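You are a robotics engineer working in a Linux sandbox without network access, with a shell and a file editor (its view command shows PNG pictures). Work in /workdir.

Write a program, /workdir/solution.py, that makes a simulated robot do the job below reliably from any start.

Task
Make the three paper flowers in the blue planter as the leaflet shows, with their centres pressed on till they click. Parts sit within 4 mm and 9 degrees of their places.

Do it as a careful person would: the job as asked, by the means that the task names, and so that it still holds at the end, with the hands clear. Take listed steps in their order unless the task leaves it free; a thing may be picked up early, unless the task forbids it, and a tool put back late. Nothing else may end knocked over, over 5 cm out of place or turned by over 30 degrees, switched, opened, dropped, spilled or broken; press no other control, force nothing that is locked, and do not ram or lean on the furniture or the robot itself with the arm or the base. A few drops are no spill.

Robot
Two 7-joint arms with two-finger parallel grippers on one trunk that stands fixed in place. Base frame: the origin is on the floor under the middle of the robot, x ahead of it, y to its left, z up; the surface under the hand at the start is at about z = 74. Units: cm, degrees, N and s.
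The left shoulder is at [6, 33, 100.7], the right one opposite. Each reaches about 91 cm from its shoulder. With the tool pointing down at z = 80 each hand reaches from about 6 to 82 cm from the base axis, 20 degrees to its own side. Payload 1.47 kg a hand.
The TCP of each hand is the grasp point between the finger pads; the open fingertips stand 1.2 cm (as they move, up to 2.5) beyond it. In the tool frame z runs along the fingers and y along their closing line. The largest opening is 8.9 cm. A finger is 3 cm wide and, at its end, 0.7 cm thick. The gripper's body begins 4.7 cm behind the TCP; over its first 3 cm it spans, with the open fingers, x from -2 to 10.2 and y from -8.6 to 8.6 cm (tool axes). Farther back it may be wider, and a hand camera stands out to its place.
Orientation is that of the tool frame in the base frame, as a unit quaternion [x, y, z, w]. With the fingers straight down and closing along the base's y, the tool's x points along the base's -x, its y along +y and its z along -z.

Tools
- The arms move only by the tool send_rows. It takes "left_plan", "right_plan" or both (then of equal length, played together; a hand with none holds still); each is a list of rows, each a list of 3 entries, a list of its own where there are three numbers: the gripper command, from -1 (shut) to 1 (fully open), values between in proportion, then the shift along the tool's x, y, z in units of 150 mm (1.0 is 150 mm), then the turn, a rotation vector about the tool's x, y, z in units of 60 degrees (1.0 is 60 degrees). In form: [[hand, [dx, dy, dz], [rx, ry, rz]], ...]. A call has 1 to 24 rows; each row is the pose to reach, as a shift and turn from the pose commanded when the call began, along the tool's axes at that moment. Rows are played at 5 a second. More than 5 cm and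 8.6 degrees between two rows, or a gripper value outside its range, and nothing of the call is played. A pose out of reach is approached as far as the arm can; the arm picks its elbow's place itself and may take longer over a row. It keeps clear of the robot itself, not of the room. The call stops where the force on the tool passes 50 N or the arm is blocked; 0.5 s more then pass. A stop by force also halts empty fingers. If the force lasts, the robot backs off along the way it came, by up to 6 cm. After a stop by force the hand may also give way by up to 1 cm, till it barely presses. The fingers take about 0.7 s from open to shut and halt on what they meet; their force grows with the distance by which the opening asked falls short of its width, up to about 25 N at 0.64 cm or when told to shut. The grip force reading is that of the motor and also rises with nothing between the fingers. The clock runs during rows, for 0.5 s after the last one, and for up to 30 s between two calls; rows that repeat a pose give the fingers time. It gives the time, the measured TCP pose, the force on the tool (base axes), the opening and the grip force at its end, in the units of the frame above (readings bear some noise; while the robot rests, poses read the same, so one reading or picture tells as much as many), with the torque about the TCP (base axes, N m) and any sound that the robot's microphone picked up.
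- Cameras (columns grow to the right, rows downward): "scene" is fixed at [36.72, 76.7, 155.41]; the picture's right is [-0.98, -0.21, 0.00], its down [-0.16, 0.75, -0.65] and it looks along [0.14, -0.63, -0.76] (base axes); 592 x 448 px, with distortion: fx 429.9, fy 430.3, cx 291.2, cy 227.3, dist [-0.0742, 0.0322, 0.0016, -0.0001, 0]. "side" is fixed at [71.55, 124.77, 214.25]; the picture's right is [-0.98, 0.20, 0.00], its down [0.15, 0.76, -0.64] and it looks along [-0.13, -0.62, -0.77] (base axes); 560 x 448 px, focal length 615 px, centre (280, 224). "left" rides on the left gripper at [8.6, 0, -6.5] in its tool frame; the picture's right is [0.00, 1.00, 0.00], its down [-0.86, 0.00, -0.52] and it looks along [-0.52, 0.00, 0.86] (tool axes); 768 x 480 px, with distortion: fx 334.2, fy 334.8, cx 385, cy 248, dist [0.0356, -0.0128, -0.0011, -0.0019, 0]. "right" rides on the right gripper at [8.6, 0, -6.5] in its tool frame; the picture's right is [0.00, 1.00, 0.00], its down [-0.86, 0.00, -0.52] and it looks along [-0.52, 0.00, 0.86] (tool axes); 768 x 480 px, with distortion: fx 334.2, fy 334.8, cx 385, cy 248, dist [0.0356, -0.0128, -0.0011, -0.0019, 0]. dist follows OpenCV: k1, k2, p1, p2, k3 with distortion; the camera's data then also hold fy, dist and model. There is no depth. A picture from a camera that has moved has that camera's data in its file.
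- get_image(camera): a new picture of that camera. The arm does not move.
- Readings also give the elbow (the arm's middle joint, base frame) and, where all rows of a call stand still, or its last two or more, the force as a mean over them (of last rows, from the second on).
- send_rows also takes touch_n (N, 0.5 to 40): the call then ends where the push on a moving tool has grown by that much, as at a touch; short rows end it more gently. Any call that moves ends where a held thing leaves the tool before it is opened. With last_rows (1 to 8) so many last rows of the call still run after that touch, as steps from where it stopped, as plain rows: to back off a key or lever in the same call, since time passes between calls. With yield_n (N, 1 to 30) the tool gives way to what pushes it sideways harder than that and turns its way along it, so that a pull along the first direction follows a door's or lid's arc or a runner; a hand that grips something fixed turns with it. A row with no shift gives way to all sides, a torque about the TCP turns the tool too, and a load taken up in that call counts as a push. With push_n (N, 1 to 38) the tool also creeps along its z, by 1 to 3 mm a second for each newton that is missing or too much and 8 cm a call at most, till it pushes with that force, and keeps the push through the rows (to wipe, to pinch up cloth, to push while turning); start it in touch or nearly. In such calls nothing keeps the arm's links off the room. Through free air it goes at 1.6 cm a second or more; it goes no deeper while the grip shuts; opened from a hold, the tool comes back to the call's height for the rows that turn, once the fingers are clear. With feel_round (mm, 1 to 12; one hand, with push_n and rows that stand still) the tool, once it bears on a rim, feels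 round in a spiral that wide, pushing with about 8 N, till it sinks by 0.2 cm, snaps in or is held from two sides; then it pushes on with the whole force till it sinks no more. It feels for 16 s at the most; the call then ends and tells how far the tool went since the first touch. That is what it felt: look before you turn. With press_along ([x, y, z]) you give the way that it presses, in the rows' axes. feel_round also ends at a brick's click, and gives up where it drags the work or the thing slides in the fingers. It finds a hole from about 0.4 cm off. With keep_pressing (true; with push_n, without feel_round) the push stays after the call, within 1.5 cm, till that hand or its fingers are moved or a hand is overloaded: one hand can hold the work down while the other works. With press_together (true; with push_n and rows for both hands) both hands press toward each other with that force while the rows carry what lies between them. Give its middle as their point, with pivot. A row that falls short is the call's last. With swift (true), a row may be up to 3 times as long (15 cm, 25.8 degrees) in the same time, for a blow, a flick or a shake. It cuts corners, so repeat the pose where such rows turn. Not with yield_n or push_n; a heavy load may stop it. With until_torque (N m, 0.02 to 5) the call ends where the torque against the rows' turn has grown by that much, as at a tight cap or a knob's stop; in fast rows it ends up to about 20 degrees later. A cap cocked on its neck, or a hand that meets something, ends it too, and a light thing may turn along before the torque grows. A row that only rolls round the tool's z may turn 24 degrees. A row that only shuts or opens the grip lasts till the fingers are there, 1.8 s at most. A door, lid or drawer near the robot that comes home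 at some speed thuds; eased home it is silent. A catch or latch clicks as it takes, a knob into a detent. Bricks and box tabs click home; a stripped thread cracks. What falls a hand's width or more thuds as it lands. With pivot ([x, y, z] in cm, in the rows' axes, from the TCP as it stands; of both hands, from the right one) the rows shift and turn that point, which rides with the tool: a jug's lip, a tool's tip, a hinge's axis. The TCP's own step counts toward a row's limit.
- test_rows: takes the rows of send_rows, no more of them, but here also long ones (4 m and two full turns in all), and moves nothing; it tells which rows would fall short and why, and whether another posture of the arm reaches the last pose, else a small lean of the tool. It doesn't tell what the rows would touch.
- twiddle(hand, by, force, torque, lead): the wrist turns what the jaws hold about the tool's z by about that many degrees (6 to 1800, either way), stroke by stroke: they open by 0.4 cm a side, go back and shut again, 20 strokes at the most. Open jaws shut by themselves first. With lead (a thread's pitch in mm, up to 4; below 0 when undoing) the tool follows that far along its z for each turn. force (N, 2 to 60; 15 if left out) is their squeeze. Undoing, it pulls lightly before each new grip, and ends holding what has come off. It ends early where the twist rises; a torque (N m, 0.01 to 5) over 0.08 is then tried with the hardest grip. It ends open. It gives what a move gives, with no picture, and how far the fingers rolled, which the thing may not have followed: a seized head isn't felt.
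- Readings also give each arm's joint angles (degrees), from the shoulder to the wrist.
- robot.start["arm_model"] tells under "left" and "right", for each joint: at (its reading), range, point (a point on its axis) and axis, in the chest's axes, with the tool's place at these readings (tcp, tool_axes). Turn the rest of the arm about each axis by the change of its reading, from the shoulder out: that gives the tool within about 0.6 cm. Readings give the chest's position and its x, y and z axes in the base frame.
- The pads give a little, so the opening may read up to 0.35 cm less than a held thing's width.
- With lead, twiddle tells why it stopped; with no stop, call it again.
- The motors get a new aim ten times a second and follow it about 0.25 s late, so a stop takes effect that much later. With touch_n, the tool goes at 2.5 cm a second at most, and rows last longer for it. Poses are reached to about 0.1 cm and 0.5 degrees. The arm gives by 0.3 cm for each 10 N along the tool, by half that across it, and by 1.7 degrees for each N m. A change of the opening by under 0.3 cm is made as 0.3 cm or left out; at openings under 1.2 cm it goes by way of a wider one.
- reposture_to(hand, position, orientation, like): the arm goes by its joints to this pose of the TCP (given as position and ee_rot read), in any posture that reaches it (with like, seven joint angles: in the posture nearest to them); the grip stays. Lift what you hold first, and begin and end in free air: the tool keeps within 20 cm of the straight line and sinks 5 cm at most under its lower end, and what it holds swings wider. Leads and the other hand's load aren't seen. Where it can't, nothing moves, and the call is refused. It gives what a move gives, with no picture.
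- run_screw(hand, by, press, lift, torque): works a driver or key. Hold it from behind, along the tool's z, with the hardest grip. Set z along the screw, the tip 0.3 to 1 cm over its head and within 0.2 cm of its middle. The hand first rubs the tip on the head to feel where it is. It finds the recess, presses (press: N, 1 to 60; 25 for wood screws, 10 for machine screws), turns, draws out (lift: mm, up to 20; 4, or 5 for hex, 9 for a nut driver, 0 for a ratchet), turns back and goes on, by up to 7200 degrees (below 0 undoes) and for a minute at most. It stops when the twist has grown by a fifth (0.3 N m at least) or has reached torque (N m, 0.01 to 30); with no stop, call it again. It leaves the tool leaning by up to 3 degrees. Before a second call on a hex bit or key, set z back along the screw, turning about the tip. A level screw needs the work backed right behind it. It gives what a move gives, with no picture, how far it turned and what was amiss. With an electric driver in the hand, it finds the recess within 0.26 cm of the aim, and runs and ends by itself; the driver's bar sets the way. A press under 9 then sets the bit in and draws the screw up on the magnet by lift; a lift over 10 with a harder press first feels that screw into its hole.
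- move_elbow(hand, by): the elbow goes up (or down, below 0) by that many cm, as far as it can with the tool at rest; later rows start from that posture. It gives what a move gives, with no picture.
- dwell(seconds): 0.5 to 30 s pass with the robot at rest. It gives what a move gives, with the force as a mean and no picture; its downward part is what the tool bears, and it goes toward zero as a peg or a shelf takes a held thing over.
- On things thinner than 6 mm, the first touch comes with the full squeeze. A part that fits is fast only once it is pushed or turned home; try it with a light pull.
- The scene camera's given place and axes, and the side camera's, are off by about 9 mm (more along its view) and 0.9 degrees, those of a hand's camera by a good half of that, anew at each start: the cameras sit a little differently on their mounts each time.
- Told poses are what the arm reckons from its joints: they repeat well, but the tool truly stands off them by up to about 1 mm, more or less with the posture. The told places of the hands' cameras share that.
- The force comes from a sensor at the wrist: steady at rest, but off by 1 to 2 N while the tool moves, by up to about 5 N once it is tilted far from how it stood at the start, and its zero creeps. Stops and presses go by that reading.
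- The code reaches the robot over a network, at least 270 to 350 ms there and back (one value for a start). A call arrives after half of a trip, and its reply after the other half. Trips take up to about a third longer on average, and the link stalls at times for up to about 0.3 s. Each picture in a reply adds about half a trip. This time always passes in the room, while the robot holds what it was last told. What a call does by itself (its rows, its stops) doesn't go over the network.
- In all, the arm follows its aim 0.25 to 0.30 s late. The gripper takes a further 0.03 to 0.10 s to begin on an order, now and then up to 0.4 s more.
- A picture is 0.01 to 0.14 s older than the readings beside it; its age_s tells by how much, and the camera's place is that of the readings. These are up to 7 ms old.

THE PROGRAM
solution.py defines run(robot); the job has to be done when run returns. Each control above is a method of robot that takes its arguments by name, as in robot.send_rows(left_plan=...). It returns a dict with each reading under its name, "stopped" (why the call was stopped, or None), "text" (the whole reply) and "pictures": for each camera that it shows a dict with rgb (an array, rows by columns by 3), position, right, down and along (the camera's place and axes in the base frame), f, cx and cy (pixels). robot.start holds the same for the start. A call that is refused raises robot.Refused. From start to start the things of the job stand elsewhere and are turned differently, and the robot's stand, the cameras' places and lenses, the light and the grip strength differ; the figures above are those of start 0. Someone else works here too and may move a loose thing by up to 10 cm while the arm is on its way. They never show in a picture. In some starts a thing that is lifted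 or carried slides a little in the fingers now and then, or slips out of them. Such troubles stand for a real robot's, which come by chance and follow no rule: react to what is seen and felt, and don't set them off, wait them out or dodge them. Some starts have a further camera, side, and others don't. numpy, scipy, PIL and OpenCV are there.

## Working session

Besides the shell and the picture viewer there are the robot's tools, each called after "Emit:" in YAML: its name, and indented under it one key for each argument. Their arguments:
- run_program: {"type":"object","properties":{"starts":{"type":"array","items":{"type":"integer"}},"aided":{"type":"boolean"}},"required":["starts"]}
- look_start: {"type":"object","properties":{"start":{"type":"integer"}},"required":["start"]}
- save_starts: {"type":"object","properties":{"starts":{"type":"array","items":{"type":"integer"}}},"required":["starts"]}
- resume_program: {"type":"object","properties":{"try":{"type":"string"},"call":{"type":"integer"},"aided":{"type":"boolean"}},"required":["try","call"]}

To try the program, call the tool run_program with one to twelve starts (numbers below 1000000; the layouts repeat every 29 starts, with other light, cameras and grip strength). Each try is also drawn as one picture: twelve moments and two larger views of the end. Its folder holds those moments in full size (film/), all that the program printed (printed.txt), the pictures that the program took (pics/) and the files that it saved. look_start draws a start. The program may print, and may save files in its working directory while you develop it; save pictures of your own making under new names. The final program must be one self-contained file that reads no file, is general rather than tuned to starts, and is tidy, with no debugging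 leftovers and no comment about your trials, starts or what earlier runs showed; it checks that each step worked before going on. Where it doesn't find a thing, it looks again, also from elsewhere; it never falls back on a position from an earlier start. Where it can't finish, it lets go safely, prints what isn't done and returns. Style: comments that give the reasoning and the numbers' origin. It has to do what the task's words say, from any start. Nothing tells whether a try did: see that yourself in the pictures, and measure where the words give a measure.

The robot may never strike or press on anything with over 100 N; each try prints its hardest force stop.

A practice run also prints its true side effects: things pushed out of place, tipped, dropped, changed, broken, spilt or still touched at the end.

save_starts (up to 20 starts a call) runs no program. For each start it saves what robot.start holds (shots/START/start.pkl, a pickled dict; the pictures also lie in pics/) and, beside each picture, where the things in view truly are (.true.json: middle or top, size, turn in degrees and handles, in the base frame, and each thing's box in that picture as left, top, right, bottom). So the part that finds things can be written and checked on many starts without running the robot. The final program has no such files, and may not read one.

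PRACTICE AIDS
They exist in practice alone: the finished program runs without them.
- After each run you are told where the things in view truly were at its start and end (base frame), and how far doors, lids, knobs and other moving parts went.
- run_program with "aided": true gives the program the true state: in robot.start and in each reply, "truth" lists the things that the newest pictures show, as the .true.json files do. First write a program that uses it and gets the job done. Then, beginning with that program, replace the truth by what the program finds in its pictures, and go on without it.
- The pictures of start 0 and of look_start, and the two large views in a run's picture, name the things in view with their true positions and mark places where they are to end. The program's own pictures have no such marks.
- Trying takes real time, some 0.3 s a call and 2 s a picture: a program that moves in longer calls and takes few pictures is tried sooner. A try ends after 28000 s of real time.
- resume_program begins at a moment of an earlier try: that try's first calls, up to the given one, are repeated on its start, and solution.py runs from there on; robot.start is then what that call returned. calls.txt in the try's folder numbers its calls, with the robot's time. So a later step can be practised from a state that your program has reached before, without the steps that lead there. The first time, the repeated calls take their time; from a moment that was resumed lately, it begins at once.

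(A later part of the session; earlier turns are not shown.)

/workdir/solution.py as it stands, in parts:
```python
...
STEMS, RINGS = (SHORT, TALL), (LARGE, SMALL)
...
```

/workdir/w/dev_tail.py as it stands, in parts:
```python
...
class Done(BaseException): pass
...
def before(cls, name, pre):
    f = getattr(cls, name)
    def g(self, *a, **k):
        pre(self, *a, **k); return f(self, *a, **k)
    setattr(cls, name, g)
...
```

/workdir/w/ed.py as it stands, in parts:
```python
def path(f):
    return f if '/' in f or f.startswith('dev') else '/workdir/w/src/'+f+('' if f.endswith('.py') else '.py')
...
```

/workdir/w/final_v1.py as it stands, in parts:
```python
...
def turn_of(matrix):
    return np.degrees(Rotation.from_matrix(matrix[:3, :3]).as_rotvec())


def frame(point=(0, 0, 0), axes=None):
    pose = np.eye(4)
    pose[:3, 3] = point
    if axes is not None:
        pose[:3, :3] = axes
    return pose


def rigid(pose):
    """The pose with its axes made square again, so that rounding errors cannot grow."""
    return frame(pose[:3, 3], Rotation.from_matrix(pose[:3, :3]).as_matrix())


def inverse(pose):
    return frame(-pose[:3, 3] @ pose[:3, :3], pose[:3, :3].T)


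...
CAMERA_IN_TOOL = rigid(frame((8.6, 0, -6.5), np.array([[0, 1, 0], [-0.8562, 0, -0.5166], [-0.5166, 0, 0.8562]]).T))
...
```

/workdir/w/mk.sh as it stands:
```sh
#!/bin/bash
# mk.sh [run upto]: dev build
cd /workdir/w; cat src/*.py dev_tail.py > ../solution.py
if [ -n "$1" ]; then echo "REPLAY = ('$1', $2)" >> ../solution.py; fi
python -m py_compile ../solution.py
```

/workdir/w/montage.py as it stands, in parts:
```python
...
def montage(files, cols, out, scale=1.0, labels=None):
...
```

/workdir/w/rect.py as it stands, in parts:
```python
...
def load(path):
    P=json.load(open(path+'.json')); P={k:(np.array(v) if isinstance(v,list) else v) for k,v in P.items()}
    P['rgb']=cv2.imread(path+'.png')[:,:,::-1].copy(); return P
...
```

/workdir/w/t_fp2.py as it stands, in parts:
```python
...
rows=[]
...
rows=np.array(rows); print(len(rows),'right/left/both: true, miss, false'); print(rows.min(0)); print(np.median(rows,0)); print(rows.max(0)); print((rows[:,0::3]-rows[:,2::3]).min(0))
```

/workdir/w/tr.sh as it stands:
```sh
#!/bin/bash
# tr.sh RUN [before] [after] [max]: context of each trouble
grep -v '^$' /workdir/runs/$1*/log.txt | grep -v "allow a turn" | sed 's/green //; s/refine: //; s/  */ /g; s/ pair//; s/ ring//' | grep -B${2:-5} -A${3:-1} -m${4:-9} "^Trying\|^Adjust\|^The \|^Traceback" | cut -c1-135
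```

```bash
cd /workdir/w; cat montage.py; cat te.sh; cat t_edge.py | head -40
```

```text
import cv2, numpy as np, sys
def montage(files, cols, out, scale=1.0, labels=None):
    ims=[cv2.imread(f) if isinstance(f,str) else f for f in files]
    ims=[cv2.resize(i,None,fx=scale,fy=scale,interpolation=cv2.INTER_AREA if scale<1 else cv2.INTER_CUBIC) for i in ims]
    h=max(i.shape[0] for i in ims); w=max(i.shape[1] for i in ims)
    rows=(len(ims)+cols-1)//cols
    M=np.zeros((rows*h,cols*w,3),np.uint8)
    for k,i in enumerate(ims):
        r,c=divmod(k,cols); M[r*h:r*h+i.shape[0],c*w:c*w+i.shape[1]]=i
        if labels: cv2.putText(M,str(labels[k]),(c*w+4,r*h+18),0,0.6,(0,255,0),2)
    cv2.imwrite(out,M)
#!/bin/bash
cd /workdir/w; ./mk.sh $1 $2; echo "DROPS = $3" >> ../solution.py; cat t_edge.py >> ../solution.py

_mount0 = Job.mount
def _mount(self, arm, along, known):
    if not DROPS: return _mount0(self, arm, along, known)
    point, yaws, tilt = DROPS.pop(0); t = arm.load
    for yaw in yaws:
        axes = leaning(yaw, lean(arm.hold) + tilt); goal = frame(np.array(point) - axes @ apply(arm.hold, t.kind.middle), axes)
        if Route(arm, self.cloud(arm)).roomy(shifted(goal, 6 * UP), 1.0) and arm.solve(goal) is not None and self.reach(arm, shifted(goal, 6 * UP)): break
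    else:
        print('NO DROP', arm.name); raise Trouble('no drop')
    arm.line(goal, 0.2, touch_n=2)
    print('DROPPING', t, t.middle, t.tilt, t.pose[:3, 2])
    arm.grip(2.3); arm.send([arm.pose] * 6); arm.move(shifted(arm.pose, t.pose[:3, 2] * 3 + UP), 0.3); self.rise(arm, 6); arm.grip(0); self.dropped(arm); self.slips = 0
    print('LANDED', [(u['centre'], u['tilt']) for u in arm.call('get_image', camera='scene')['truth'] if u['name'] == TN.get(t.kind.name, t.kind.name)])
    COUNT.clear()
    raise Trouble('test drop')
Job.mount = _mount
_mf0 = Job.make_flowers
def _mf(self):
    arm = [a for a in self.arms if a.load][0]; n = sum(u.flower is not None for u in self.things)
    try: self.mount(arm, 0, None)
    except Trouble: pass
    tasks = self.tasks
    def some():
        if sum(u.flower is not None for u in self.things) > n: raise Done()
        return ((f, a, 40) for f, a, _ in tasks())
    self.tasks = some
    _mf0(self)
Job.make_flowers = _mf
Job.stand_back = lambda self: None
```

```bash
cd /workdir/w; python - <<'E'
import glob,os,cv2
from montage import montage
fs=sorted(glob.glob('/workdir/runs/069_start116/pics/*.png'),key=lambda f:int(os.path.basename(f).split('_')[0]))
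sel=[f for f in fs if 536<=int(os.path.basename(f).split('_')[0])<=612]
print([os.path.basename(f) for f in sel])
montage(sel[:16],4,'a.png',0.5,[os.path.basename(f) for f in sel[:16]])
E
```

```text
['536_left.png', '540_right.png', '542_right.png', '544_right.png', '551_right.png', '562_right.png', '564_right.png', '569_left.png', '572_left.png', '576_right.png', '578_right.png', '582_right.png', '596_right.png', '598_right.png', '603_left.png', '606_left.png', '609_left.png', '611_left.png']
```

View /workdir/w/a.png

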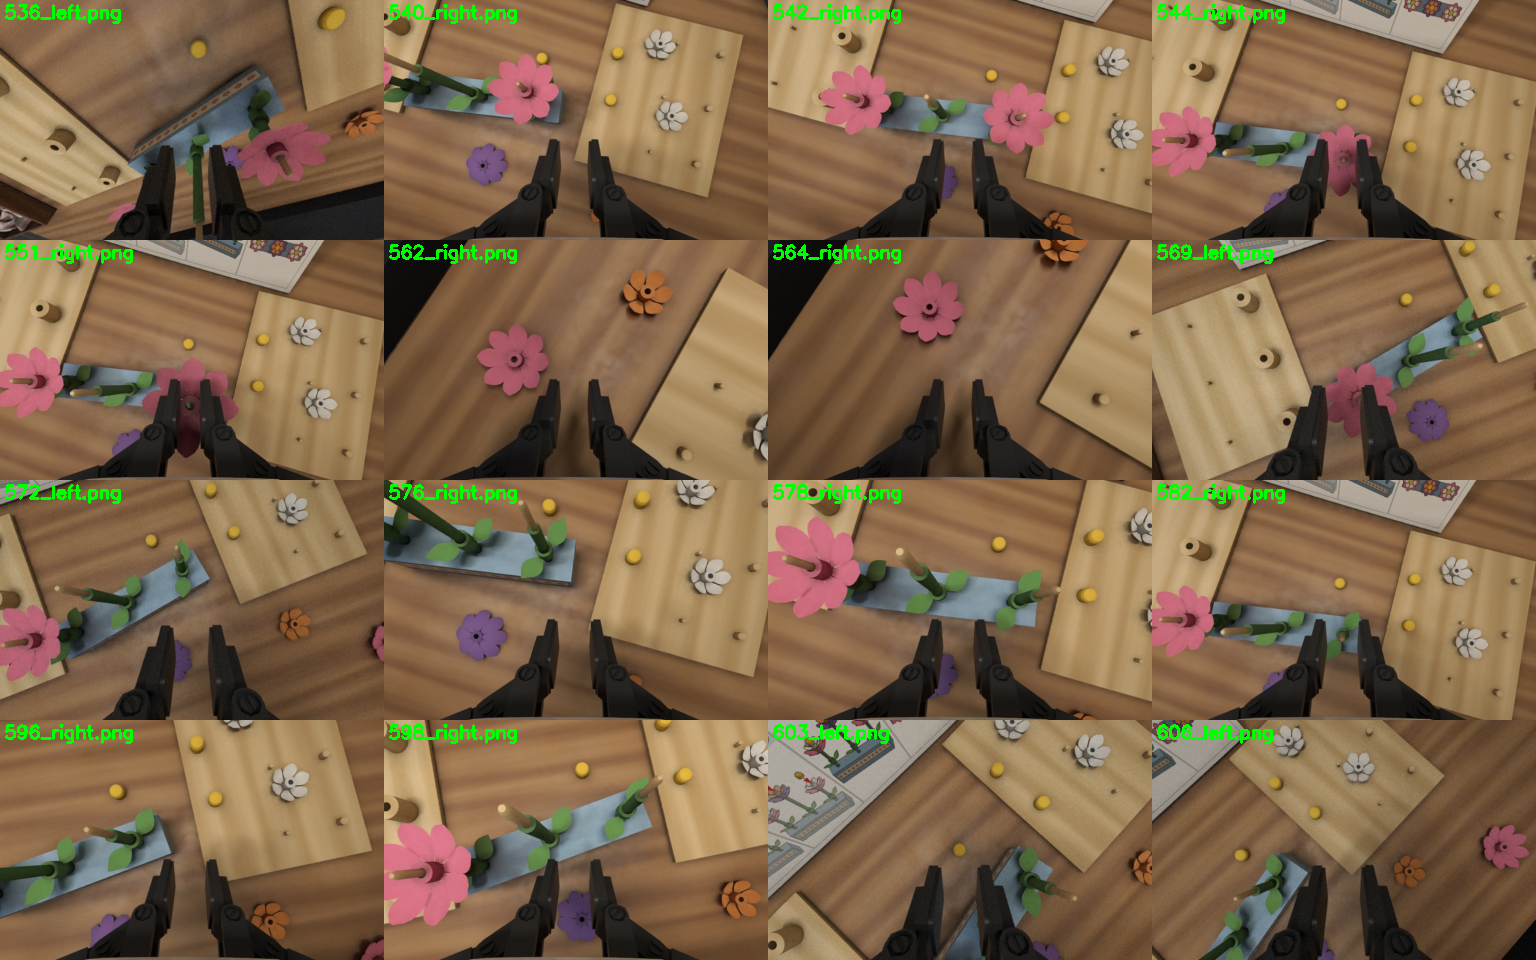

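```bash
cd /workdir/w; python - <<'E'
import glob,os,cv2,json,numpy as np
from montage import montage
fs=sorted(glob.glob('/workdir/runs/069_start121/pics/*.png'),key=lambda f:int(os.path.basename(f).split('_')[0]))
out=[]
for f in fs:
    j=json.load(open(f[:-4]+'.json'))
    d=np.array([50,27.4,75.5])-j['position']; z=d@j['along']
    u=d@j['right']/z*j['f']+j['cx']; v=d@j['down']/z*j['f']+j['cy']
    if 0<z<22 and 90<u<680 and 90<v<390 and 'scene' not in f:
        im=cv2.imread(f); r=int(7*j['f']/z); im=cv2.getRectSubPix(im,(2*r,2*r),(u,v)); out.append((os.path.basename(f),cv2.resize(im,(256,256))))
print(len(out))
out=out[:24]
montage([o[1] for o in out],6,'a.png',1.0,[o[0] for o in out])
E
```

```text
47
```

View /workdir/w/a.png

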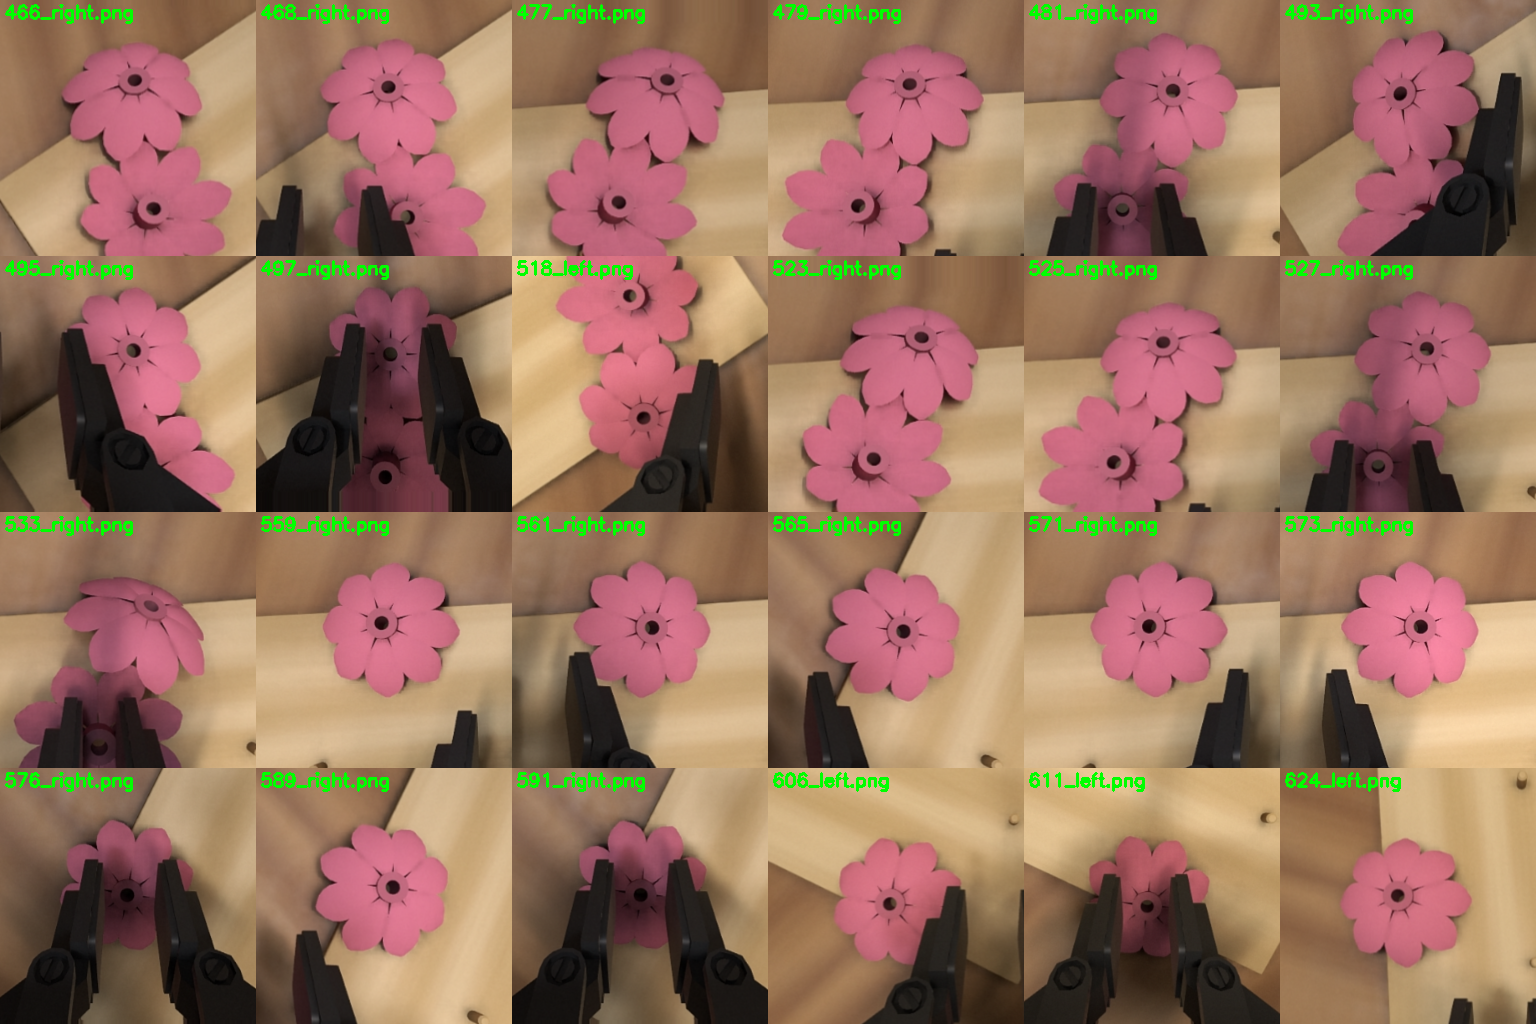

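```bash
cd /workdir/w; python - <<'E'
import glob,os,cv2,json,numpy as np
from montage import montage
fs=sorted(glob.glob('/workdir/runs/069_start121/pics/*.png'),key=lambda f:int(os.path.basename(f).split('_')[0]))
out=[]
for f in fs:
    if int(os.path.basename(f).split('_')[0])>466: break
    j=json.load(open(f[:-4]+'.json'))
    d=np.array([46,28.4,75.5])-j['position']; z=d@j['along']
    u=d@j['right']/z*j['f']+j['cx']; v=d@j['down']/z*j['f']+j['cy']
    if 0<z<45 and 60<u<710 and 60<v<420 and 'scene' not in f:
        im=cv2.imread(f); r=int(12*j['f']/z); im=cv2.getRectSubPix(im,(2*r,2*r),(u,v)); out.append((os.path.basename(f),cv2.resize(im,(220,220))))
print(len(out))
out=out[:21]
montage([o[1] for o in out],7,'a.png',1.0,[o[0] for o in out])
E
cat t_flip.py | head -50; grep -l "tilt" /workdir/shots/*/pics/*.true.json 2>/dev/null | head -2; ls /workdir/shots | head -50 | tr '\n' ' '
```

```text
27

def _mf(self):
    self.survey()
    t = max((t for t in self.things if t.kind is CENTRE), key=lambda t: t.tilt)
    for i in range(4):
        try:
            self.unload(); self.move_aside(t); self.unload()
        except Trouble as e: print('Trying again', e)
        t = min((u for u in self.things if u.kind is CENTRE), key=lambda u: norm(u.middle - t.middle))
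        print('NOW', cmp(t, TR(self)))
        if t.tilt < 10: break
    raise Done()
Job.make_flowers = _mf
Job.stand_back = lambda self: None
/workdir/shots/0/pics/000_left.true.json
/workdir/shots/0/pics/000_right.true.json
0 1 10 11 12 13 14 15 16 17 18 19 2 20 21 22 23 24 25 26 27 28 3 4 5 6 7 8 9 
```

View /workdir/w/a.png

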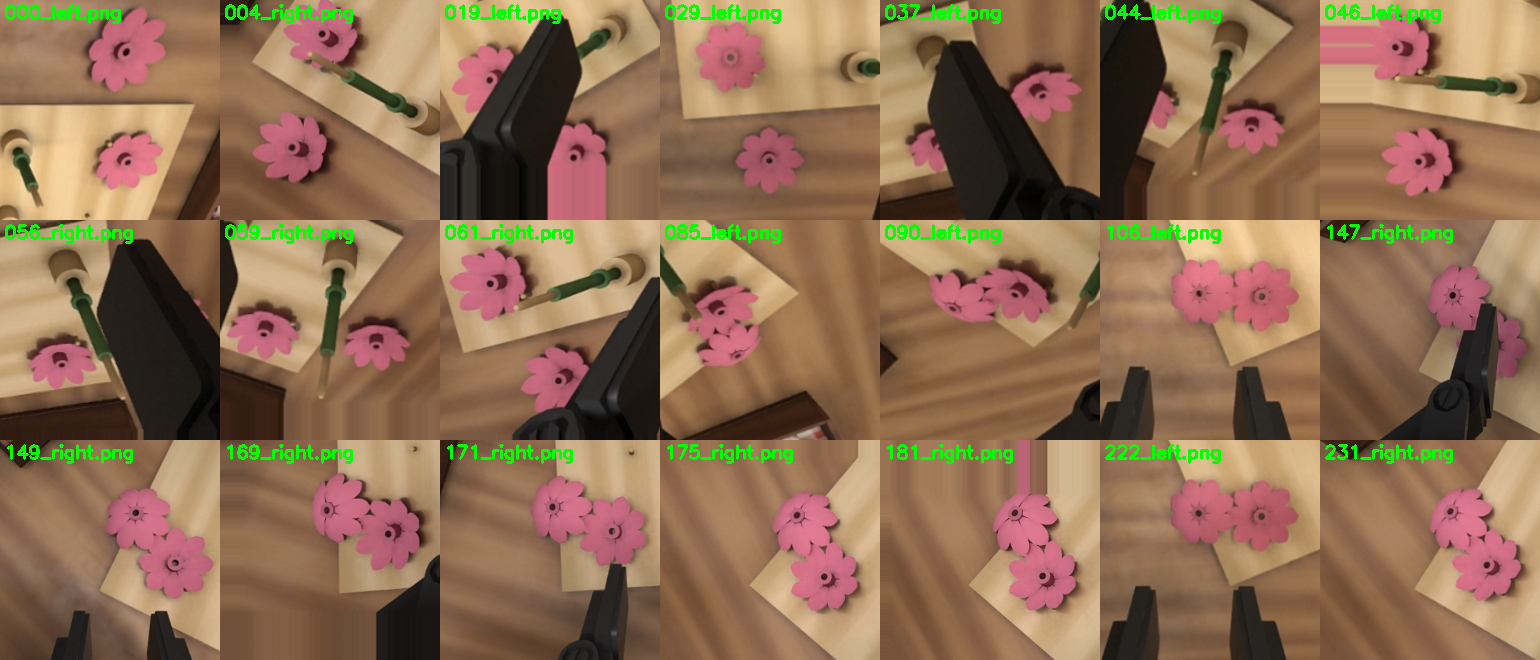

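```bash
cd /workdir/w
./mk.sh; cat >> ../solution.py <<'E'

UPS = []
def _stop(b, thing, along, g):
    if thing.kind in RINGS and thing.tilt > 135:
        UPS.append(1)
        if len(UPS) > 2: raise Done()
before(Job, 'fetch', _stop)
E
python -m py_compile ../solution.py
```

```text
(no output)
```

Emit:
run_program:
  starts: [116,121]
  aided: true

```text
start 116: the program ran to its end; ended at 2255 s after 1132 calls; force stops 0; side effects: none; picture: runs/070_start116/film.png
truly, at the start (base frame, cm): flower planter middle [56.9, 13.2, 76.3], turned -81.0 degrees; short stem middle [54.9, 33.5, 81.6], turned 90.0 degrees; leaf pair middle [50.1, -22.6, 75.4], turned -21.0 degrees; large petal ring middle [42.5, 37.4, 74.7], turned -169.0 degrees; small petal ring middle [62.4, -17.3, 75.4], turned -139.0 degrees; tall stem middle [76.1, 33.5, 83.6], turned 90.0 degrees; leaf pair middle [87.6, -16.7, 74.7], turned -79.0 degrees; large petal ring middle [76.1, 44.5, 75.5], turned 90.0 degrees; small petal ring middle [44.0, -10.3, 74.6], turned 27.0 degrees; short stem middle [65.5, 33.5, 81.6], turned 90.0 degrees; leaf pair middle [66.3, -33.4, 74.7], turned 154.0 degrees; large petal ring middle [57.7, 46.9, 75.5], turned -123.0 degrees; small petal ring middle [74.3, -12.4, 75.4], turned 33.0 degrees; flower centre middle [66.8, 7.4, 74.8], turned -154.0 degrees; flower centre middle [62.5, -6.5, 75.6], turned -31.0 degrees; flower centre middle [71.0, -5.6, 75.6], turned 36.0 degrees
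truly, at the end (base frame, cm): flower planter middle [56.9, 13.2, 76.3], turned -81.0 degrees; short stem middle [55.5, 21.9, 82.0], turned 10.0 degrees; leaf pair middle [55.5, 22.0, 81.2], turned -47.0 degrees; large petal ring middle [55.5, 21.9, 86.4], turned 98.0 degrees; small petal ring middle [58.3, 4.5, 87.5], turned -141.0 degrees; tall stem middle [56.9, 13.2, 84.0], turned 58.0 degrees; leaf pair middle [56.9, 13.2, 81.2], turned 134.0 degrees; large petal ring middle [56.8, 13.1, 90.4], turned 54.0 degrees; small petal ring middle [56.9, 13.1, 91.5], turned 99.0 degrees; short stem middle [58.3, 4.5, 82.0], turned 54.0 degrees; leaf pair middle [58.2, 4.4, 81.2], turned -44.0 degrees; large petal ring middle [58.3, 4.5, 86.4], turned 145.0 degrees; small petal ring middle [55.5, 21.9, 87.5], turned 99.0 degrees; flower centre middle [56.9, 13.2, 92.9], turned 130.0 degrees; flower centre middle [55.5, 21.9, 88.9], turned 15.0 degrees; flower centre middle [58.3, 4.5, 88.9], turned 91.0 degrees
of the white small ring.
Trying again: the fingers did not get hold of the orange small ring.
Trying again: the right arm was stopped: stopped in row 6 (right hand): the
The orange small ring slipped from the fingers.
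Trying again: the fingers did not get hold of the yellow centre.
Trying again: the fingers did not get hold of the yellow centre.
Done: the three flowers are made.
calls 1130 cpu 227

start 121: the program ran to its end; ended at 1423 s after 719 calls; force stops 0; side effects: none; picture: runs/070_start121/film.png
truly, at the start (base frame, cm): flower planter middle [57.0, -3.3, 76.3], turned -96.0 degrees; short stem middle [49.9, 18.5, 81.6], turned 90.0 degrees; leaf pair middle [54.7, -39.2, 75.5], turned -156.0 degrees; large petal ring middle [40.1, 28.7, 74.7], turned -93.0 degrees; small petal ring middle [57.6, -31.2, 75.4], turned 86.0 degrees; tall stem middle [71.1, 18.5, 83.6], turned 90.0 degrees; leaf pair middle [66.9, -46.9, 74.7], turned -35.0 degrees; large petal ring middle [71.1, 29.5, 75.5], turned 90.0 degrees; small petal ring middle [47.1, -27.7, 75.4], turned 108.0 degrees; short stem middle [60.5, 18.5, 81.6], turned 90.0 degrees; leaf pair middle [82.6, -32.1, 74.7], turned -36.0 degrees; large petal ring middle [52.0, 32.0, 75.5], turned -63.0 degrees; small petal ring middle [69.0, -28.0, 75.4], turned -171.0 degrees; flower centre middle [49.9, -13.3, 74.8], turned 168.0 degrees; flower centre middle [46.7, -8.3, 74.8], turned -21.0 degrees; flower centre middle [63.6, -20.1, 75.6], turned -70.0 degrees
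truly, at the end (base frame, cm): flower planter middle [57.0, -3.3, 76.3], turned -96.0 degrees; short stem middle [56.1, -12.0, 82.0], turned 93.0 degrees; leaf pair middle [56.1, -12.1, 81.2], turned -62.0 degrees; large petal ring middle [56.2, -12.0, 86.4], turned -141.0 degrees; small petal ring middle [56.1, -12.0, 87.5], turned 144.0 degrees; tall stem middle [57.0, -3.3, 84.0], turned 71.0 degrees; leaf pair middle [57.9, 5.5, 81.2], turned -59.0 degrees; large petal ring middle [57.0, -3.3, 90.4], turned 39.0 degrees; small petal ring middle [57.0, -3.3, 91.5], turned 145.0 degrees; short stem middle [57.9, 5.5, 82.0], turned 75.0 degrees; leaf pair middle [57.0, -3.3, 81.2], turned -60.0 degrees; large petal ring middle [57.9, 5.5, 86.4], turned -141.0 degrees; small petal ring middle [57.9, 5.5, 87.5], turned 84.0 degrees; flower centre middle [56.1, -12.0, 88.9], turned 152.0 degrees; flower centre middle [57.9, 5.5, 88.9], turned -34.0 degrees; flower centre middle [57.0, -3.3, 92.9], turned -132.0 degrees
Aside yellow centre [ 49.95 -13.23  74.84]
Done: the three flowers are made.
calls 718 cpu 128
```

```bash
cd /workdir/w; ./tr.sh 070_start116 3 0 14; head -8 /workdir/runs/070_start116/log.txt | cut -c1-200
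```

```text
[210] 2v leaf [35.06 3.81 74.06] y7 t2 mf 0.00 | err [-0.26 -0.11 0.06] yaw 0 tilt 0
[210] choose: leaf [35. 4.] cost 5.8 left (195, -38) True
[212] 1v leaf [35.08 3.8 74.08] y7 t2 mf 0.00 | err [-0.24 -0.12 0.08] yaw -0 tilt 0
Trying again: the fingers did not get hold of the leaf.
--
[233] make_out: False leaf [34.1 10.5 74.4] y0 t0 mf 1.00 | err [-0.3 -0.4 0.4] yaw -5 tilt 0
[233] make_out: False leaf [37.7 10.8 74.4] y0 t0 mf 1.00 | err [ 3.3 -0.1 0.4] yaw -5 tilt 0
[233] make_out: False leaf [30.5 10.2 74.4] y0 t0 mf 1.00 | err [-3.9 -0.7 0.4] yaw -5 tilt 0
Trying again: the leaf is no longer where it was.
--
[615] 2v white small [ 62.02 -17.19 74.9 ] y41 t1 mf 0.03 | err [-0.39 0.1 0.15] yaw 0 tilt 0
[615] choose: white small [ 62. -17.] cost 2.3 left (165, -38) True
[617] 1v white small [ 61.98 -17.22 74.9 ] y41 t1 mf 0.03 | err [-0.43 0.07 0.15] yaw 0 tilt 0
Trying again: the fingers did not get hold of the white small.
--
[748] choose: orange small [ 44. -10.] cost 1.6 left (90, -25) True
[750] 1v orange small [ 43.68 -10.1 74.07] y27 t1 mf 0.08 | err [-0.32 0.2 0.12] yaw 0 tilt 0
 [754] STOP send_rows stopped in row 2 (left hand): the held thing left the tool; the commanded pose is now the measured one
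Trying again: the fingers did not get hold of the orange small.
--
[770] 1v orange small [ 43.92 -10.71 74.04] y28 t1 mf 0.01 | err [-0.29 0.2 0.09] yaw -0 tilt 0
[774] take: gap 1.48 above plan 0.01 F [0.2 1.1 0.5]
 [775] STOP send_rows stopped in row 6 (right hand): the held thing left the tool; the commanded pose is now the measured one
Trying again: the right arm was stopped: stopped in row 6 (right hand): the held thing left the tool; the commanded pose is now the mea
The orange small slipped from the fingers.
--
[919] make_out: True yellow centre [66.63 7.6 74.08] y3 t0 mf 0.02 | err [-0.17 0.2 0.08] yaw 0 tilt 0
[919] choose: yellow centre [67. 8.] cost 4.6 left (75, -38) True
[921] 1v yellow centre [66.59 7.63 74.08] y3 t0 mf 0.00 | err [-0.21 0.23 0.08] yaw 0 tilt 0
Trying again: the fingers did not get hold of the yellow centre.
--
[974] make_out: True yellow centre [66.43 6.5 74.06] y-16 t0 mf 0.01 | err [-0.17 0.2 0.06] yaw 0 tilt 0
[974] choose: yellow centre [66. 6.] cost 6.5 left (75, -38) True
[978] 1v yellow centre [66.37 6.53 74.06] y-16 t0 mf 0.00 | err [-0.23 0.23 0.06] yaw 0 tilt 0
Trying again: the fingers did not get hold of the yellow centre.
[42] calibrate: left True n 14 mount [0.22 0.52 0.87] [-0.1  -0.49  0.23] off -0.29 along 0.00 errz -0.33 pale blue planter [56.62 13.34 74.  ] y-81 t0 mf 1.00 | err [-0.28  0.14  0.05] yaw -0 tilt 0
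[60] calibrate: right True n 14 mount [ 0.21  0.45 -1.57] [-0.18 -0.2  -0.24] off -0.14 along 0.28 errz 0.03 pale blue planter [56.8  13.18 74.  ] y-81 t0 mf 1.00 | err [-0.1  -0.02  0.05] yaw -0 tilt
[60] survey: 
     pale blue planter [56.62 13.34 74.  ] y-81 t0 mf 1.00 | err [-0.28  0.14  0.05] yaw -0 tilt 0
     green short stem  [54.62 33.54 74.89] y1 t1 mf 0.03 | err [-0.22  0.18  0.09] yaw 0 tilt 0
     green short stem  [65.23 33.57 74.87] y-1 t0 mf 0.08 | err [-0.27  0.06  0.07] yaw 0 tilt 0
     green tall stem   [75.82 33.6  74.92] y-8 t1 mf 0.12 | err [-0.36  0.06  0.11] yaw 0 tilt 0
     green leaf pair   [ 87.37 -16.59  73.88] y101 t7 mf 0.04 | err [-0.32  0.08 -0.12] yaw 0 tilt 0
```

Emit:
save_starts:
  starts: [116,121]

```text
shots/116: start.pkl, pics/000_scene.true.json, pics/000_right.true.json, pics/000_left.true.json, pics/000_side.true.json
shots/121: start.pkl, pics/000_scene.true.json, pics/000_right.true.json, pics/000_left.true.json, pics/000_side.true.json
```

```bash
cd /workdir/w; grep -h "calibrate:" /workdir/runs/06[4-9]*/log.txt /workdir/runs/070*/log.txt | sed 's/pale blue planter.*| //; s/calibrate: //; s/True n .. //; s/tilt.*//; s/\[[0-9]*\] //' | cut -c1-130 | awk '{print}' | tail -48; cat off.py | head -30
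```

```text
left mount [0.06 0.32 0.26] [ 0.16 -0.12 -0.03] off 0.02 along 0.00 errz -0.01 err [-0.15  0.06  0.05] yaw -0 
right mount [ 0.34 -0.18 -0.01] [-0.    0.49  0.18] off -0.21 along 0.00 errz -0.11 err [-0.05  0.06  0.05] yaw -0 
left mount [ 0.62  0.09 -0.91] [-0.01  0.08  0.21] off -0.00 along 0.00 errz -0.03 err [-0.01  0.23  0.05] yaw 0 
right mount [-0.29 -0.26  0.06] [ 0.04 -0.88 -0.64] off -0.01 along 0.01 errz 0.16 err [0.22 0.06 0.05] yaw 0 
left mount [-0.38 -0.02 -0.23] [-0.21 -0.13 -0.24] off -0.16 along 0.00 errz -0.17 err [0.09 0.05 0.05] yaw 0 
right mount [-0.58  0.1  -1.09] [-0.01  0.34 -0.26] off -0.23 along 0.00 errz -0.06 err [ 0.04 -0.09  0.05] yaw 0 
left mount [-0.64 -0.19  0.35] [0.07 0.9  0.03] off 0.06 along 0.00 errz -0.01 err [-0.12  0.15  0.05] yaw -0 
right mount [ 0.28 -0.08 -0.71] [ 0.02  0.45 -0.03] off -0.23 along 0.00 errz -0.02 err [-0.05  0.22  0.05] yaw -0 
left mount [-0.14 -0.27  0.2 ] [ 0.01  0.42 -0.02] off 0.01 along 0.00 errz -0.03 err [0.   0.01 0.05] yaw -0 
right mount [-0.3   0.13 -0.34] [-0.47 -0.45 -0.07] off -0.26 along 0.00 errz -0.01 err [ 0.02 -0.12  0.05] yaw -0 
left mount [ 0.28 -0.19 -0.1 ] [0.06 0.26 0.64] off -0.02 along 0.00 errz -0.10 err [-0.04  0.06  0.05] yaw -0 
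right mount [-0.51 -0.25 -0.6 ] [ 0.02  0.48 -0.09] off -0.25 along 0.00 errz -0.05 err [0.01 0.09 0.05] yaw -0 
left mount [ 0.22 -0.26 -0.2 ] [-0.11 -0.21 -0.19] off 0.01 along 0.00 errz -0.02 err [0.04 0.04 0.05] yaw 0 
right mount [-0.18  0.07  0.37] [ 0.55 -0.05  0.11] off -0.38 along 0.00 errz -0.17 err [-0.05 -0.16  0.05] yaw -0 
left mount [ 0.09 -0.03 -1.52] [ 0.1  -0.36 -0.34] off -0.03 along 0.20 errz -0.08 err [0.03 0.07 0.05] yaw 1 
right mount [-0.02 -0.04  0.36] [-0.05 -0.1  -0.19] off -0.17 along 0.00 errz -0.01 err [-0.1  -0.02  0.05] yaw 0 
left mount [ 0.   -0.1   0.18] [-0.09  0.6  -0.28] off 0.01 along 0.00 errz 0.01 err [-0.09 -0.05  0.05] yaw -0 
right mount [-0.05 -0.04 -0.2 ] [ 0.26 -0.19 -0.29] off -0.18 along 0.00 errz -0.02 err [0.02 0.06 0.05] yaw -0 
left mount [0.22 0.18 0.21] [ 0.05 -0.06 -0.61] off 0.00 along 0.00 errz 0.03 err [-0.15 -0.04  0.05] yaw 0 
right mount [-0.23 -0.71 -0.2 ] [-0.35  0.51 -0.69] off 0.02 along 0.00 errz 0.21 err [ 0.04 -0.05  0.05] yaw -0 
left mount [-0.55 -0.06  0.58] [-0.2   0.03  0.14] off -0.01 along 0.00 errz -0.02 err [-0.04 -0.01  0.05] yaw 0 
right mount [ 0.37 -0.1  -0.04] [-0.85 -0.14 -0.04] off -0.04 along 0.00 errz 0.13 err [-0.01 -0.06  0.05] yaw 0 
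left mount [ 0.62  0.36 -1.02] [-0.13 -0.1  -0.03] off -0.03 along 0.00 errz -0.08 err [-0.18 -0.17  0.05] yaw 0 
right mount [-0.41 -0.22 -0.82] [ 0.26  0.24 -0.89] off -0.33 along 0.00 errz -0.11 err [-0.12  0.15  0.05] yaw 0 
left mount [-0.26 -0.04 -0.84] [ 0.05 -0.15  0.41] off -0.01 along 0.00 errz -0.06 err [ 0.12 -0.1   0.05] yaw -0 
right mount [ 0.38 -0.3   0.24] [-0.65 -0.06 -0.52] off -0.36 along 0.00 errz -0.09 err [ 0.01 -0.07  0.05] yaw -0 
left mount [ 0.42 -0.44  1.65] [-0.29 -0.3   0.49] off 0.03 along 0.00 errz -0.01 err [-0.07  0.06  0.05] yaw 0 
right mount [-0.17  0.16  0.72] [-0.44 -0.1   0.14] off -0.20 along 0.00 errz -0.03 err [0.02 0.03 0.05] yaw 0 
left mount [0.23 0.49 0.76] [ 0.08 -0.21  0.21] off -0.04 along 0.00 errz -0.01 err [-0.11 -0.15  0.05] yaw 0 
right mount [0.3  0.27 0.17] [0.61 0.46 0.08] off -0.21 along 0.00 errz 0.03 err [-0.12 -0.1   0.05] yaw 0 
left mount [-0.4   0.24 -0.95] [-0.38  0.08 -0.26] off 0.02 along 0.00 errz -0.03 err [ 0.1  -0.03  0.05] yaw 0 
right mount [-0.09  0.31 -0.28] [-0.37 -0.51  0.3 ] off -0.23 along 0.00 errz -0.02 err [-0.01 -0.05  0.05] yaw 0 
left mount [ 0.21 -0.13 -0.2 ] [ 0.19  0.5  -0.26] off 0.01 along 0.00 errz 0.01 err [-0.13  0.15  0.05] yaw 0 
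right mount [0.14 0.25 0.72] [-0.06  0.06  0.53] off -0.21 along 0.00 errz -0.02 err [0.07 0.14 0.05] yaw 0 
left mount [-0.19  0.35 -0.79] [ 0.08 -0.51 -0.06] off -0.03 along 0.00 errz -0.06 err [0.04 0.06 0.05] yaw -0 
right mount [ 0.45 -0.19  0.69] [-0.29 -0.24  0.74] off -0.22 along 0.00 errz 0.04 err [ 0.1  -0.13  0.05] yaw -0 
left mount [ 0.64 -0.02 -1.21] [ 0.49  0.27 -0.18] off 0.01 along 0.00 errz -0.02 err [0.09 0.11 0.05] yaw 0 
right mount [-0.15  0.12 -0.23] [-0.24  0.24  0.09] off -0.22 along 0.00 errz -0.03 err [ 0.09 -0.05  0.05] yaw 0 
left mount [-0.08 -0.06 -0.08] [ 0.05 -0.15 -0.39] off 0.06 along 0.00 errz 0.04 err [0.02 0.05 0.05] yaw 0 
right mount [ 0.12 -0.04 -0.19] [-0.22 -0.    0.25] off -0.23 along 0.00 errz -0.03 err [ 0.09 -0.16  0.05] yaw 0 
left mount [0.22 0.52 0.87] [-0.1  -0.49  0.23] off -0.29 along 0.00 errz -0.33 err [-0.28  0.14  0.05] yaw -0 
right mount [ 0.21  0.45 -1.57] [-0.18 -0.2  -0.24] off -0.14 along 0.28 errz 0.03 err [-0.1  -0.02  0.05] yaw -0 
left mount [ 0.12 -0.15 -0.6 ] [-0.21 -0.1  -0.06] off -0.01 along 0.00 errz -0.07 err [0.1  0.13 0.05] yaw 0 
right mount [-0.34  0.18  0.02] [-0.2   0.07 -0.23] off -0.13 along 0.00 errz 0.01 err [0.1  0.02 0.05] yaw 0 
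import glob,re,pickle,numpy as np,sys
np.set_printoptions(precision=2,suppress=True,linewidth=170)
A=[];B=[]
for d in sorted(sum([glob.glob('/workdir/runs/'+p+'*') for p in sys.argv[1:]],[])):
    try: R=pickle.load(open(d+'/rec.pkl','rb'))
    except Exception: continue
    if R['base']: continue
    L=open(d+'/log.txt').read().split('\n'); cal={}; rows={'left':[],'right':[]}
    for l in L:
        m=re.match(r'\[(\d+)\] calibrate: (\w+) True.*err \[([^\]]*)\]',l)
        if m: cal[m[2]]=np.array(m[3].split(),float)[:2]
        m=re.match(r'\[(\d+)\] refine: 2v (\w+ (?:large ring|small ring|centre)) +\[([^\]]*)\].*mf (\S+) \| err \[([^\]]*)\]',l)
        if m and float(m[3].split()[2])>84:
            e=np.array(m[5].split(),float)[:2]
            if np.linalg.norm(e)<0.7: rows[R['log'][int(m[1])-1][1]['camera']].append(e)
    if len(cal)<2: continue
    s=''
    for a in rows:
        if rows[a]:
            e=np.array(rows[a]); own=np.linalg.norm(e-cal[a],axis=1); com=np.linalg.norm(e-cal['right'],axis=1); A+=list(own); B+=list(com)
            s+=f' {a[0]} n{len(e):3} own {own.mean():.2f}/{own.max():.2f} com {com.mean():.2f}/{com.max():.2f}'
    print(d[14:],'L-R',cal['left']-cal['right'],s)
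print('own',np.percentile(A,[50,90,99,100]),'common',np.percentile(B,[50,90,99,100]))
```

```bash
cd /workdir/w; cat > gap.py <<'E'
import sys,glob,pickle
sys.argv=sys.argv
exec(open('/workdir/w/final_v1.py').read())
np.set_printoptions(precision=2,suppress=True,linewidth=170)
for d in sorted(sum([glob.glob('/workdir/runs/'+p+'*') for p in sys.argv[1:]],[])):
    try: R=pickle.load(open(d+'/rec.pkl','rb'))
    except Exception: continue
    if R['base']: continue
    rd=dict(R['start']); rows={'left':[],'right':[]}
    for name,kw,r in R['log']:
        if name=='get_image':
            a=kw['camera']; p=r['pictures'][a]
            cam=rigid(frame(p['position'],np.column_stack([p[n] for n in('right','down','along')])))
            tool=frame(rd[a+'_position'],Rotation.from_quat(rd[a+'_ee_rot']).as_matrix())
            rows[a].append((cam,tool))
        else: rd.update(r)
    s=d[14:]
    for a in rows:
        out=''
        for V in (rows[a][:14],rows[a]):
            A=np.vstack([np.column_stack([c[:3,:3],np.eye(3)]) for c,t in V]); g=np.concatenate([(c@inverse(CAMERA_IN_TOOL)-t)[:3,3] for c,t in V])
            x=np.linalg.lstsq(A,g,rcond=None)[0]; out+=f' {x[:3]} {x[3:]} {np.std(A@x-g):.2f} |'
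        rot=np.mean([turn_of(inverse(t)@c@inverse(CAMERA_IN_TOOL)) for c,t in rows[a]],0)
        print(s,a[0],out,rot)
E
python gap.py 070 068_start11 064_start103; grep -h "calibrate:" /workdir/runs/*/log.txt | grep -c along;  grep  "calibrate:" /workdir/runs/*/log.txt | grep along | grep -v "along 0.0" | cut -c15-150
```

```text
064_start103 l  [ 0.01 -0.05 -0.01] [-0.14  0.   -0.01] 0.03 | [ 0.01 -0.04 -0.01] [-0.14  0.01 -0.01] 0.03 | [ 0.09 -0.12 -0.02]
064_start103 r  [ 0.   -0.04 -0.  ] [-0.03  0.11  0.25] 0.03 | [ 0.   -0.04  0.02] [-0.04  0.1   0.25] 0.03 | [ 0.09 -0.   -0.02]
068_start110 l  [ 0.02 -0.04  0.06] [ 0.05 -0.14  0.05] 0.03 | [ 0.   -0.04  0.03] [ 0.05 -0.13  0.03] 0.03 | [-0.02 -0.05 -0.08]
068_start110 r  [-0.02 -0.05 -0.04] [-0.08 -0.1   0.22] 0.03 | [ 0.   -0.04 -0.04] [-0.08 -0.06  0.22] 0.03 | [ 0.03 -0.1  -0.05]
068_start111 l  [-0.   -0.06  0.01] [ 0.08 -0.06  0.  ] 0.02 | [-0.   -0.05  0.01] [ 0.08 -0.06 -0.  ] 0.03 | [0.01 0.03 0.01]
068_start111 r  [-0.02 -0.06  0.07] [-0.02 -0.06  0.26] 0.03 | [-0.   -0.04  0.02] [-0.02 -0.07  0.2 ] 0.03 | [-0.04 -0.01 -0.  ]
068_start112 l  [-0.01 -0.06  0.03] [-0.09  0.06  0.02] 0.02 | [-0.01 -0.04  0.01] [-0.08  0.06  0.  ] 0.03 | [-0.02  0.01  0.08]
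068_start112 r  [-0.02 -0.04  0.03] [0.04 0.08 0.24] 0.02 | [-0.   -0.04  0.01] [0.04 0.07 0.22] 0.03 | [-0.05  0.01  0.04]
068_start113 l  [-0.01 -0.05  0.03] [0.04 0.09 0.02] 0.03 | [-0.   -0.03  0.01] [0.06 0.09 0.01] 0.03 | [-0.07 -0.06  0.  ]
068_start113 r  [-0.02 -0.04  0.01] [ 0.07 -0.05  0.26] 0.03 | [-0.01 -0.04  0.02] [ 0.07 -0.04  0.24] 0.03 | [-0.03 -0.1   0.  ]
068_start114 l  [-0.02 -0.03  0.02] [0.04 0.11 0.01] 0.02 | [-0.   -0.04  0.01] [0.04 0.11 0.01] 0.03 | [-0.03 -0.01  0.07]
068_start114 r  [ 0.   -0.06  0.02] [0.08 0.01 0.24] 0.04 | [-0.01 -0.04  0.01] [0.08 0.   0.22] 0.03 | [-0.07 -0.02  0.05]
068_start115 l  [ 0.01 -0.04  0.01] [0.07 0.06 0.  ] 0.03 | [ 0.   -0.05  0.02] [0.06 0.06 0.02] 0.03 | [-0.06 -0.04  0.03]
068_start115 r  [ 0.   -0.03 -0.02] [ 0.04 -0.03  0.17] 0.03 | [-0.   -0.03 -0.02] [ 0.04 -0.04  0.17] 0.03 | [-0.05 -0.08  0.05]
070_start116 l  [-0.01 -0.04 -0.  ] [-0.14  0.04 -0.01] 0.03 | [-0.01 -0.04  0.  ] [-0.13  0.04 -0.  ] 0.03 | [-0.03 -0.07  0.03]
070_start116 r  [-0.02 -0.05  0.33] [0.01 0.1  0.27] 0.04 | [-0.01 -0.04  0.31] [0.   0.1  0.25] 0.03 | [-0.01 -0.06  0.05]
070_start121 l  [ 0.02 -0.05 -0.  ] [ 0.02  0.09 -0.01] 0.03 | [ 0.01 -0.04 -0.03] [ 0.02  0.08 -0.04] 0.03 | [ 0.01  0.02 -0.04]
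070_start121 r  [-0.01 -0.03 -0.  ] [0.07 0.01 0.15] 0.04 | [-0.   -0.03  0.  ] [ 0.07 -0.01  0.16] 0.03 | [-0.03 -0.04 -0.06]
48
063_start81/log.txt:[59] calibrate: right True n 14 mount [-0.16  0.25 -1.77] [-0.1  -0.69  0.07] off -0.24 along 0.45 errz -0.08 pale b
063_start88/log.txt:[63] calibrate: right True n 14 mount [-0.16 -0.53 -1.59] [ 0.41  0.13 -0.1 ] off -0.17 along 0.21 errz -0.08 pale b
064_start97/log.txt:[43] calibrate: left True n 14 mount [ 0.09 -0.03 -1.52] [ 0.1  -0.36 -0.34] off -0.03 along 0.20 errz -0.08 pale bl
070_start116/log.txt:[60] calibrate: right True n 14 mount [ 0.21  0.45 -1.57] [-0.18 -0.2  -0.24] off -0.14 along 0.28 errz 0.03 pale b
```

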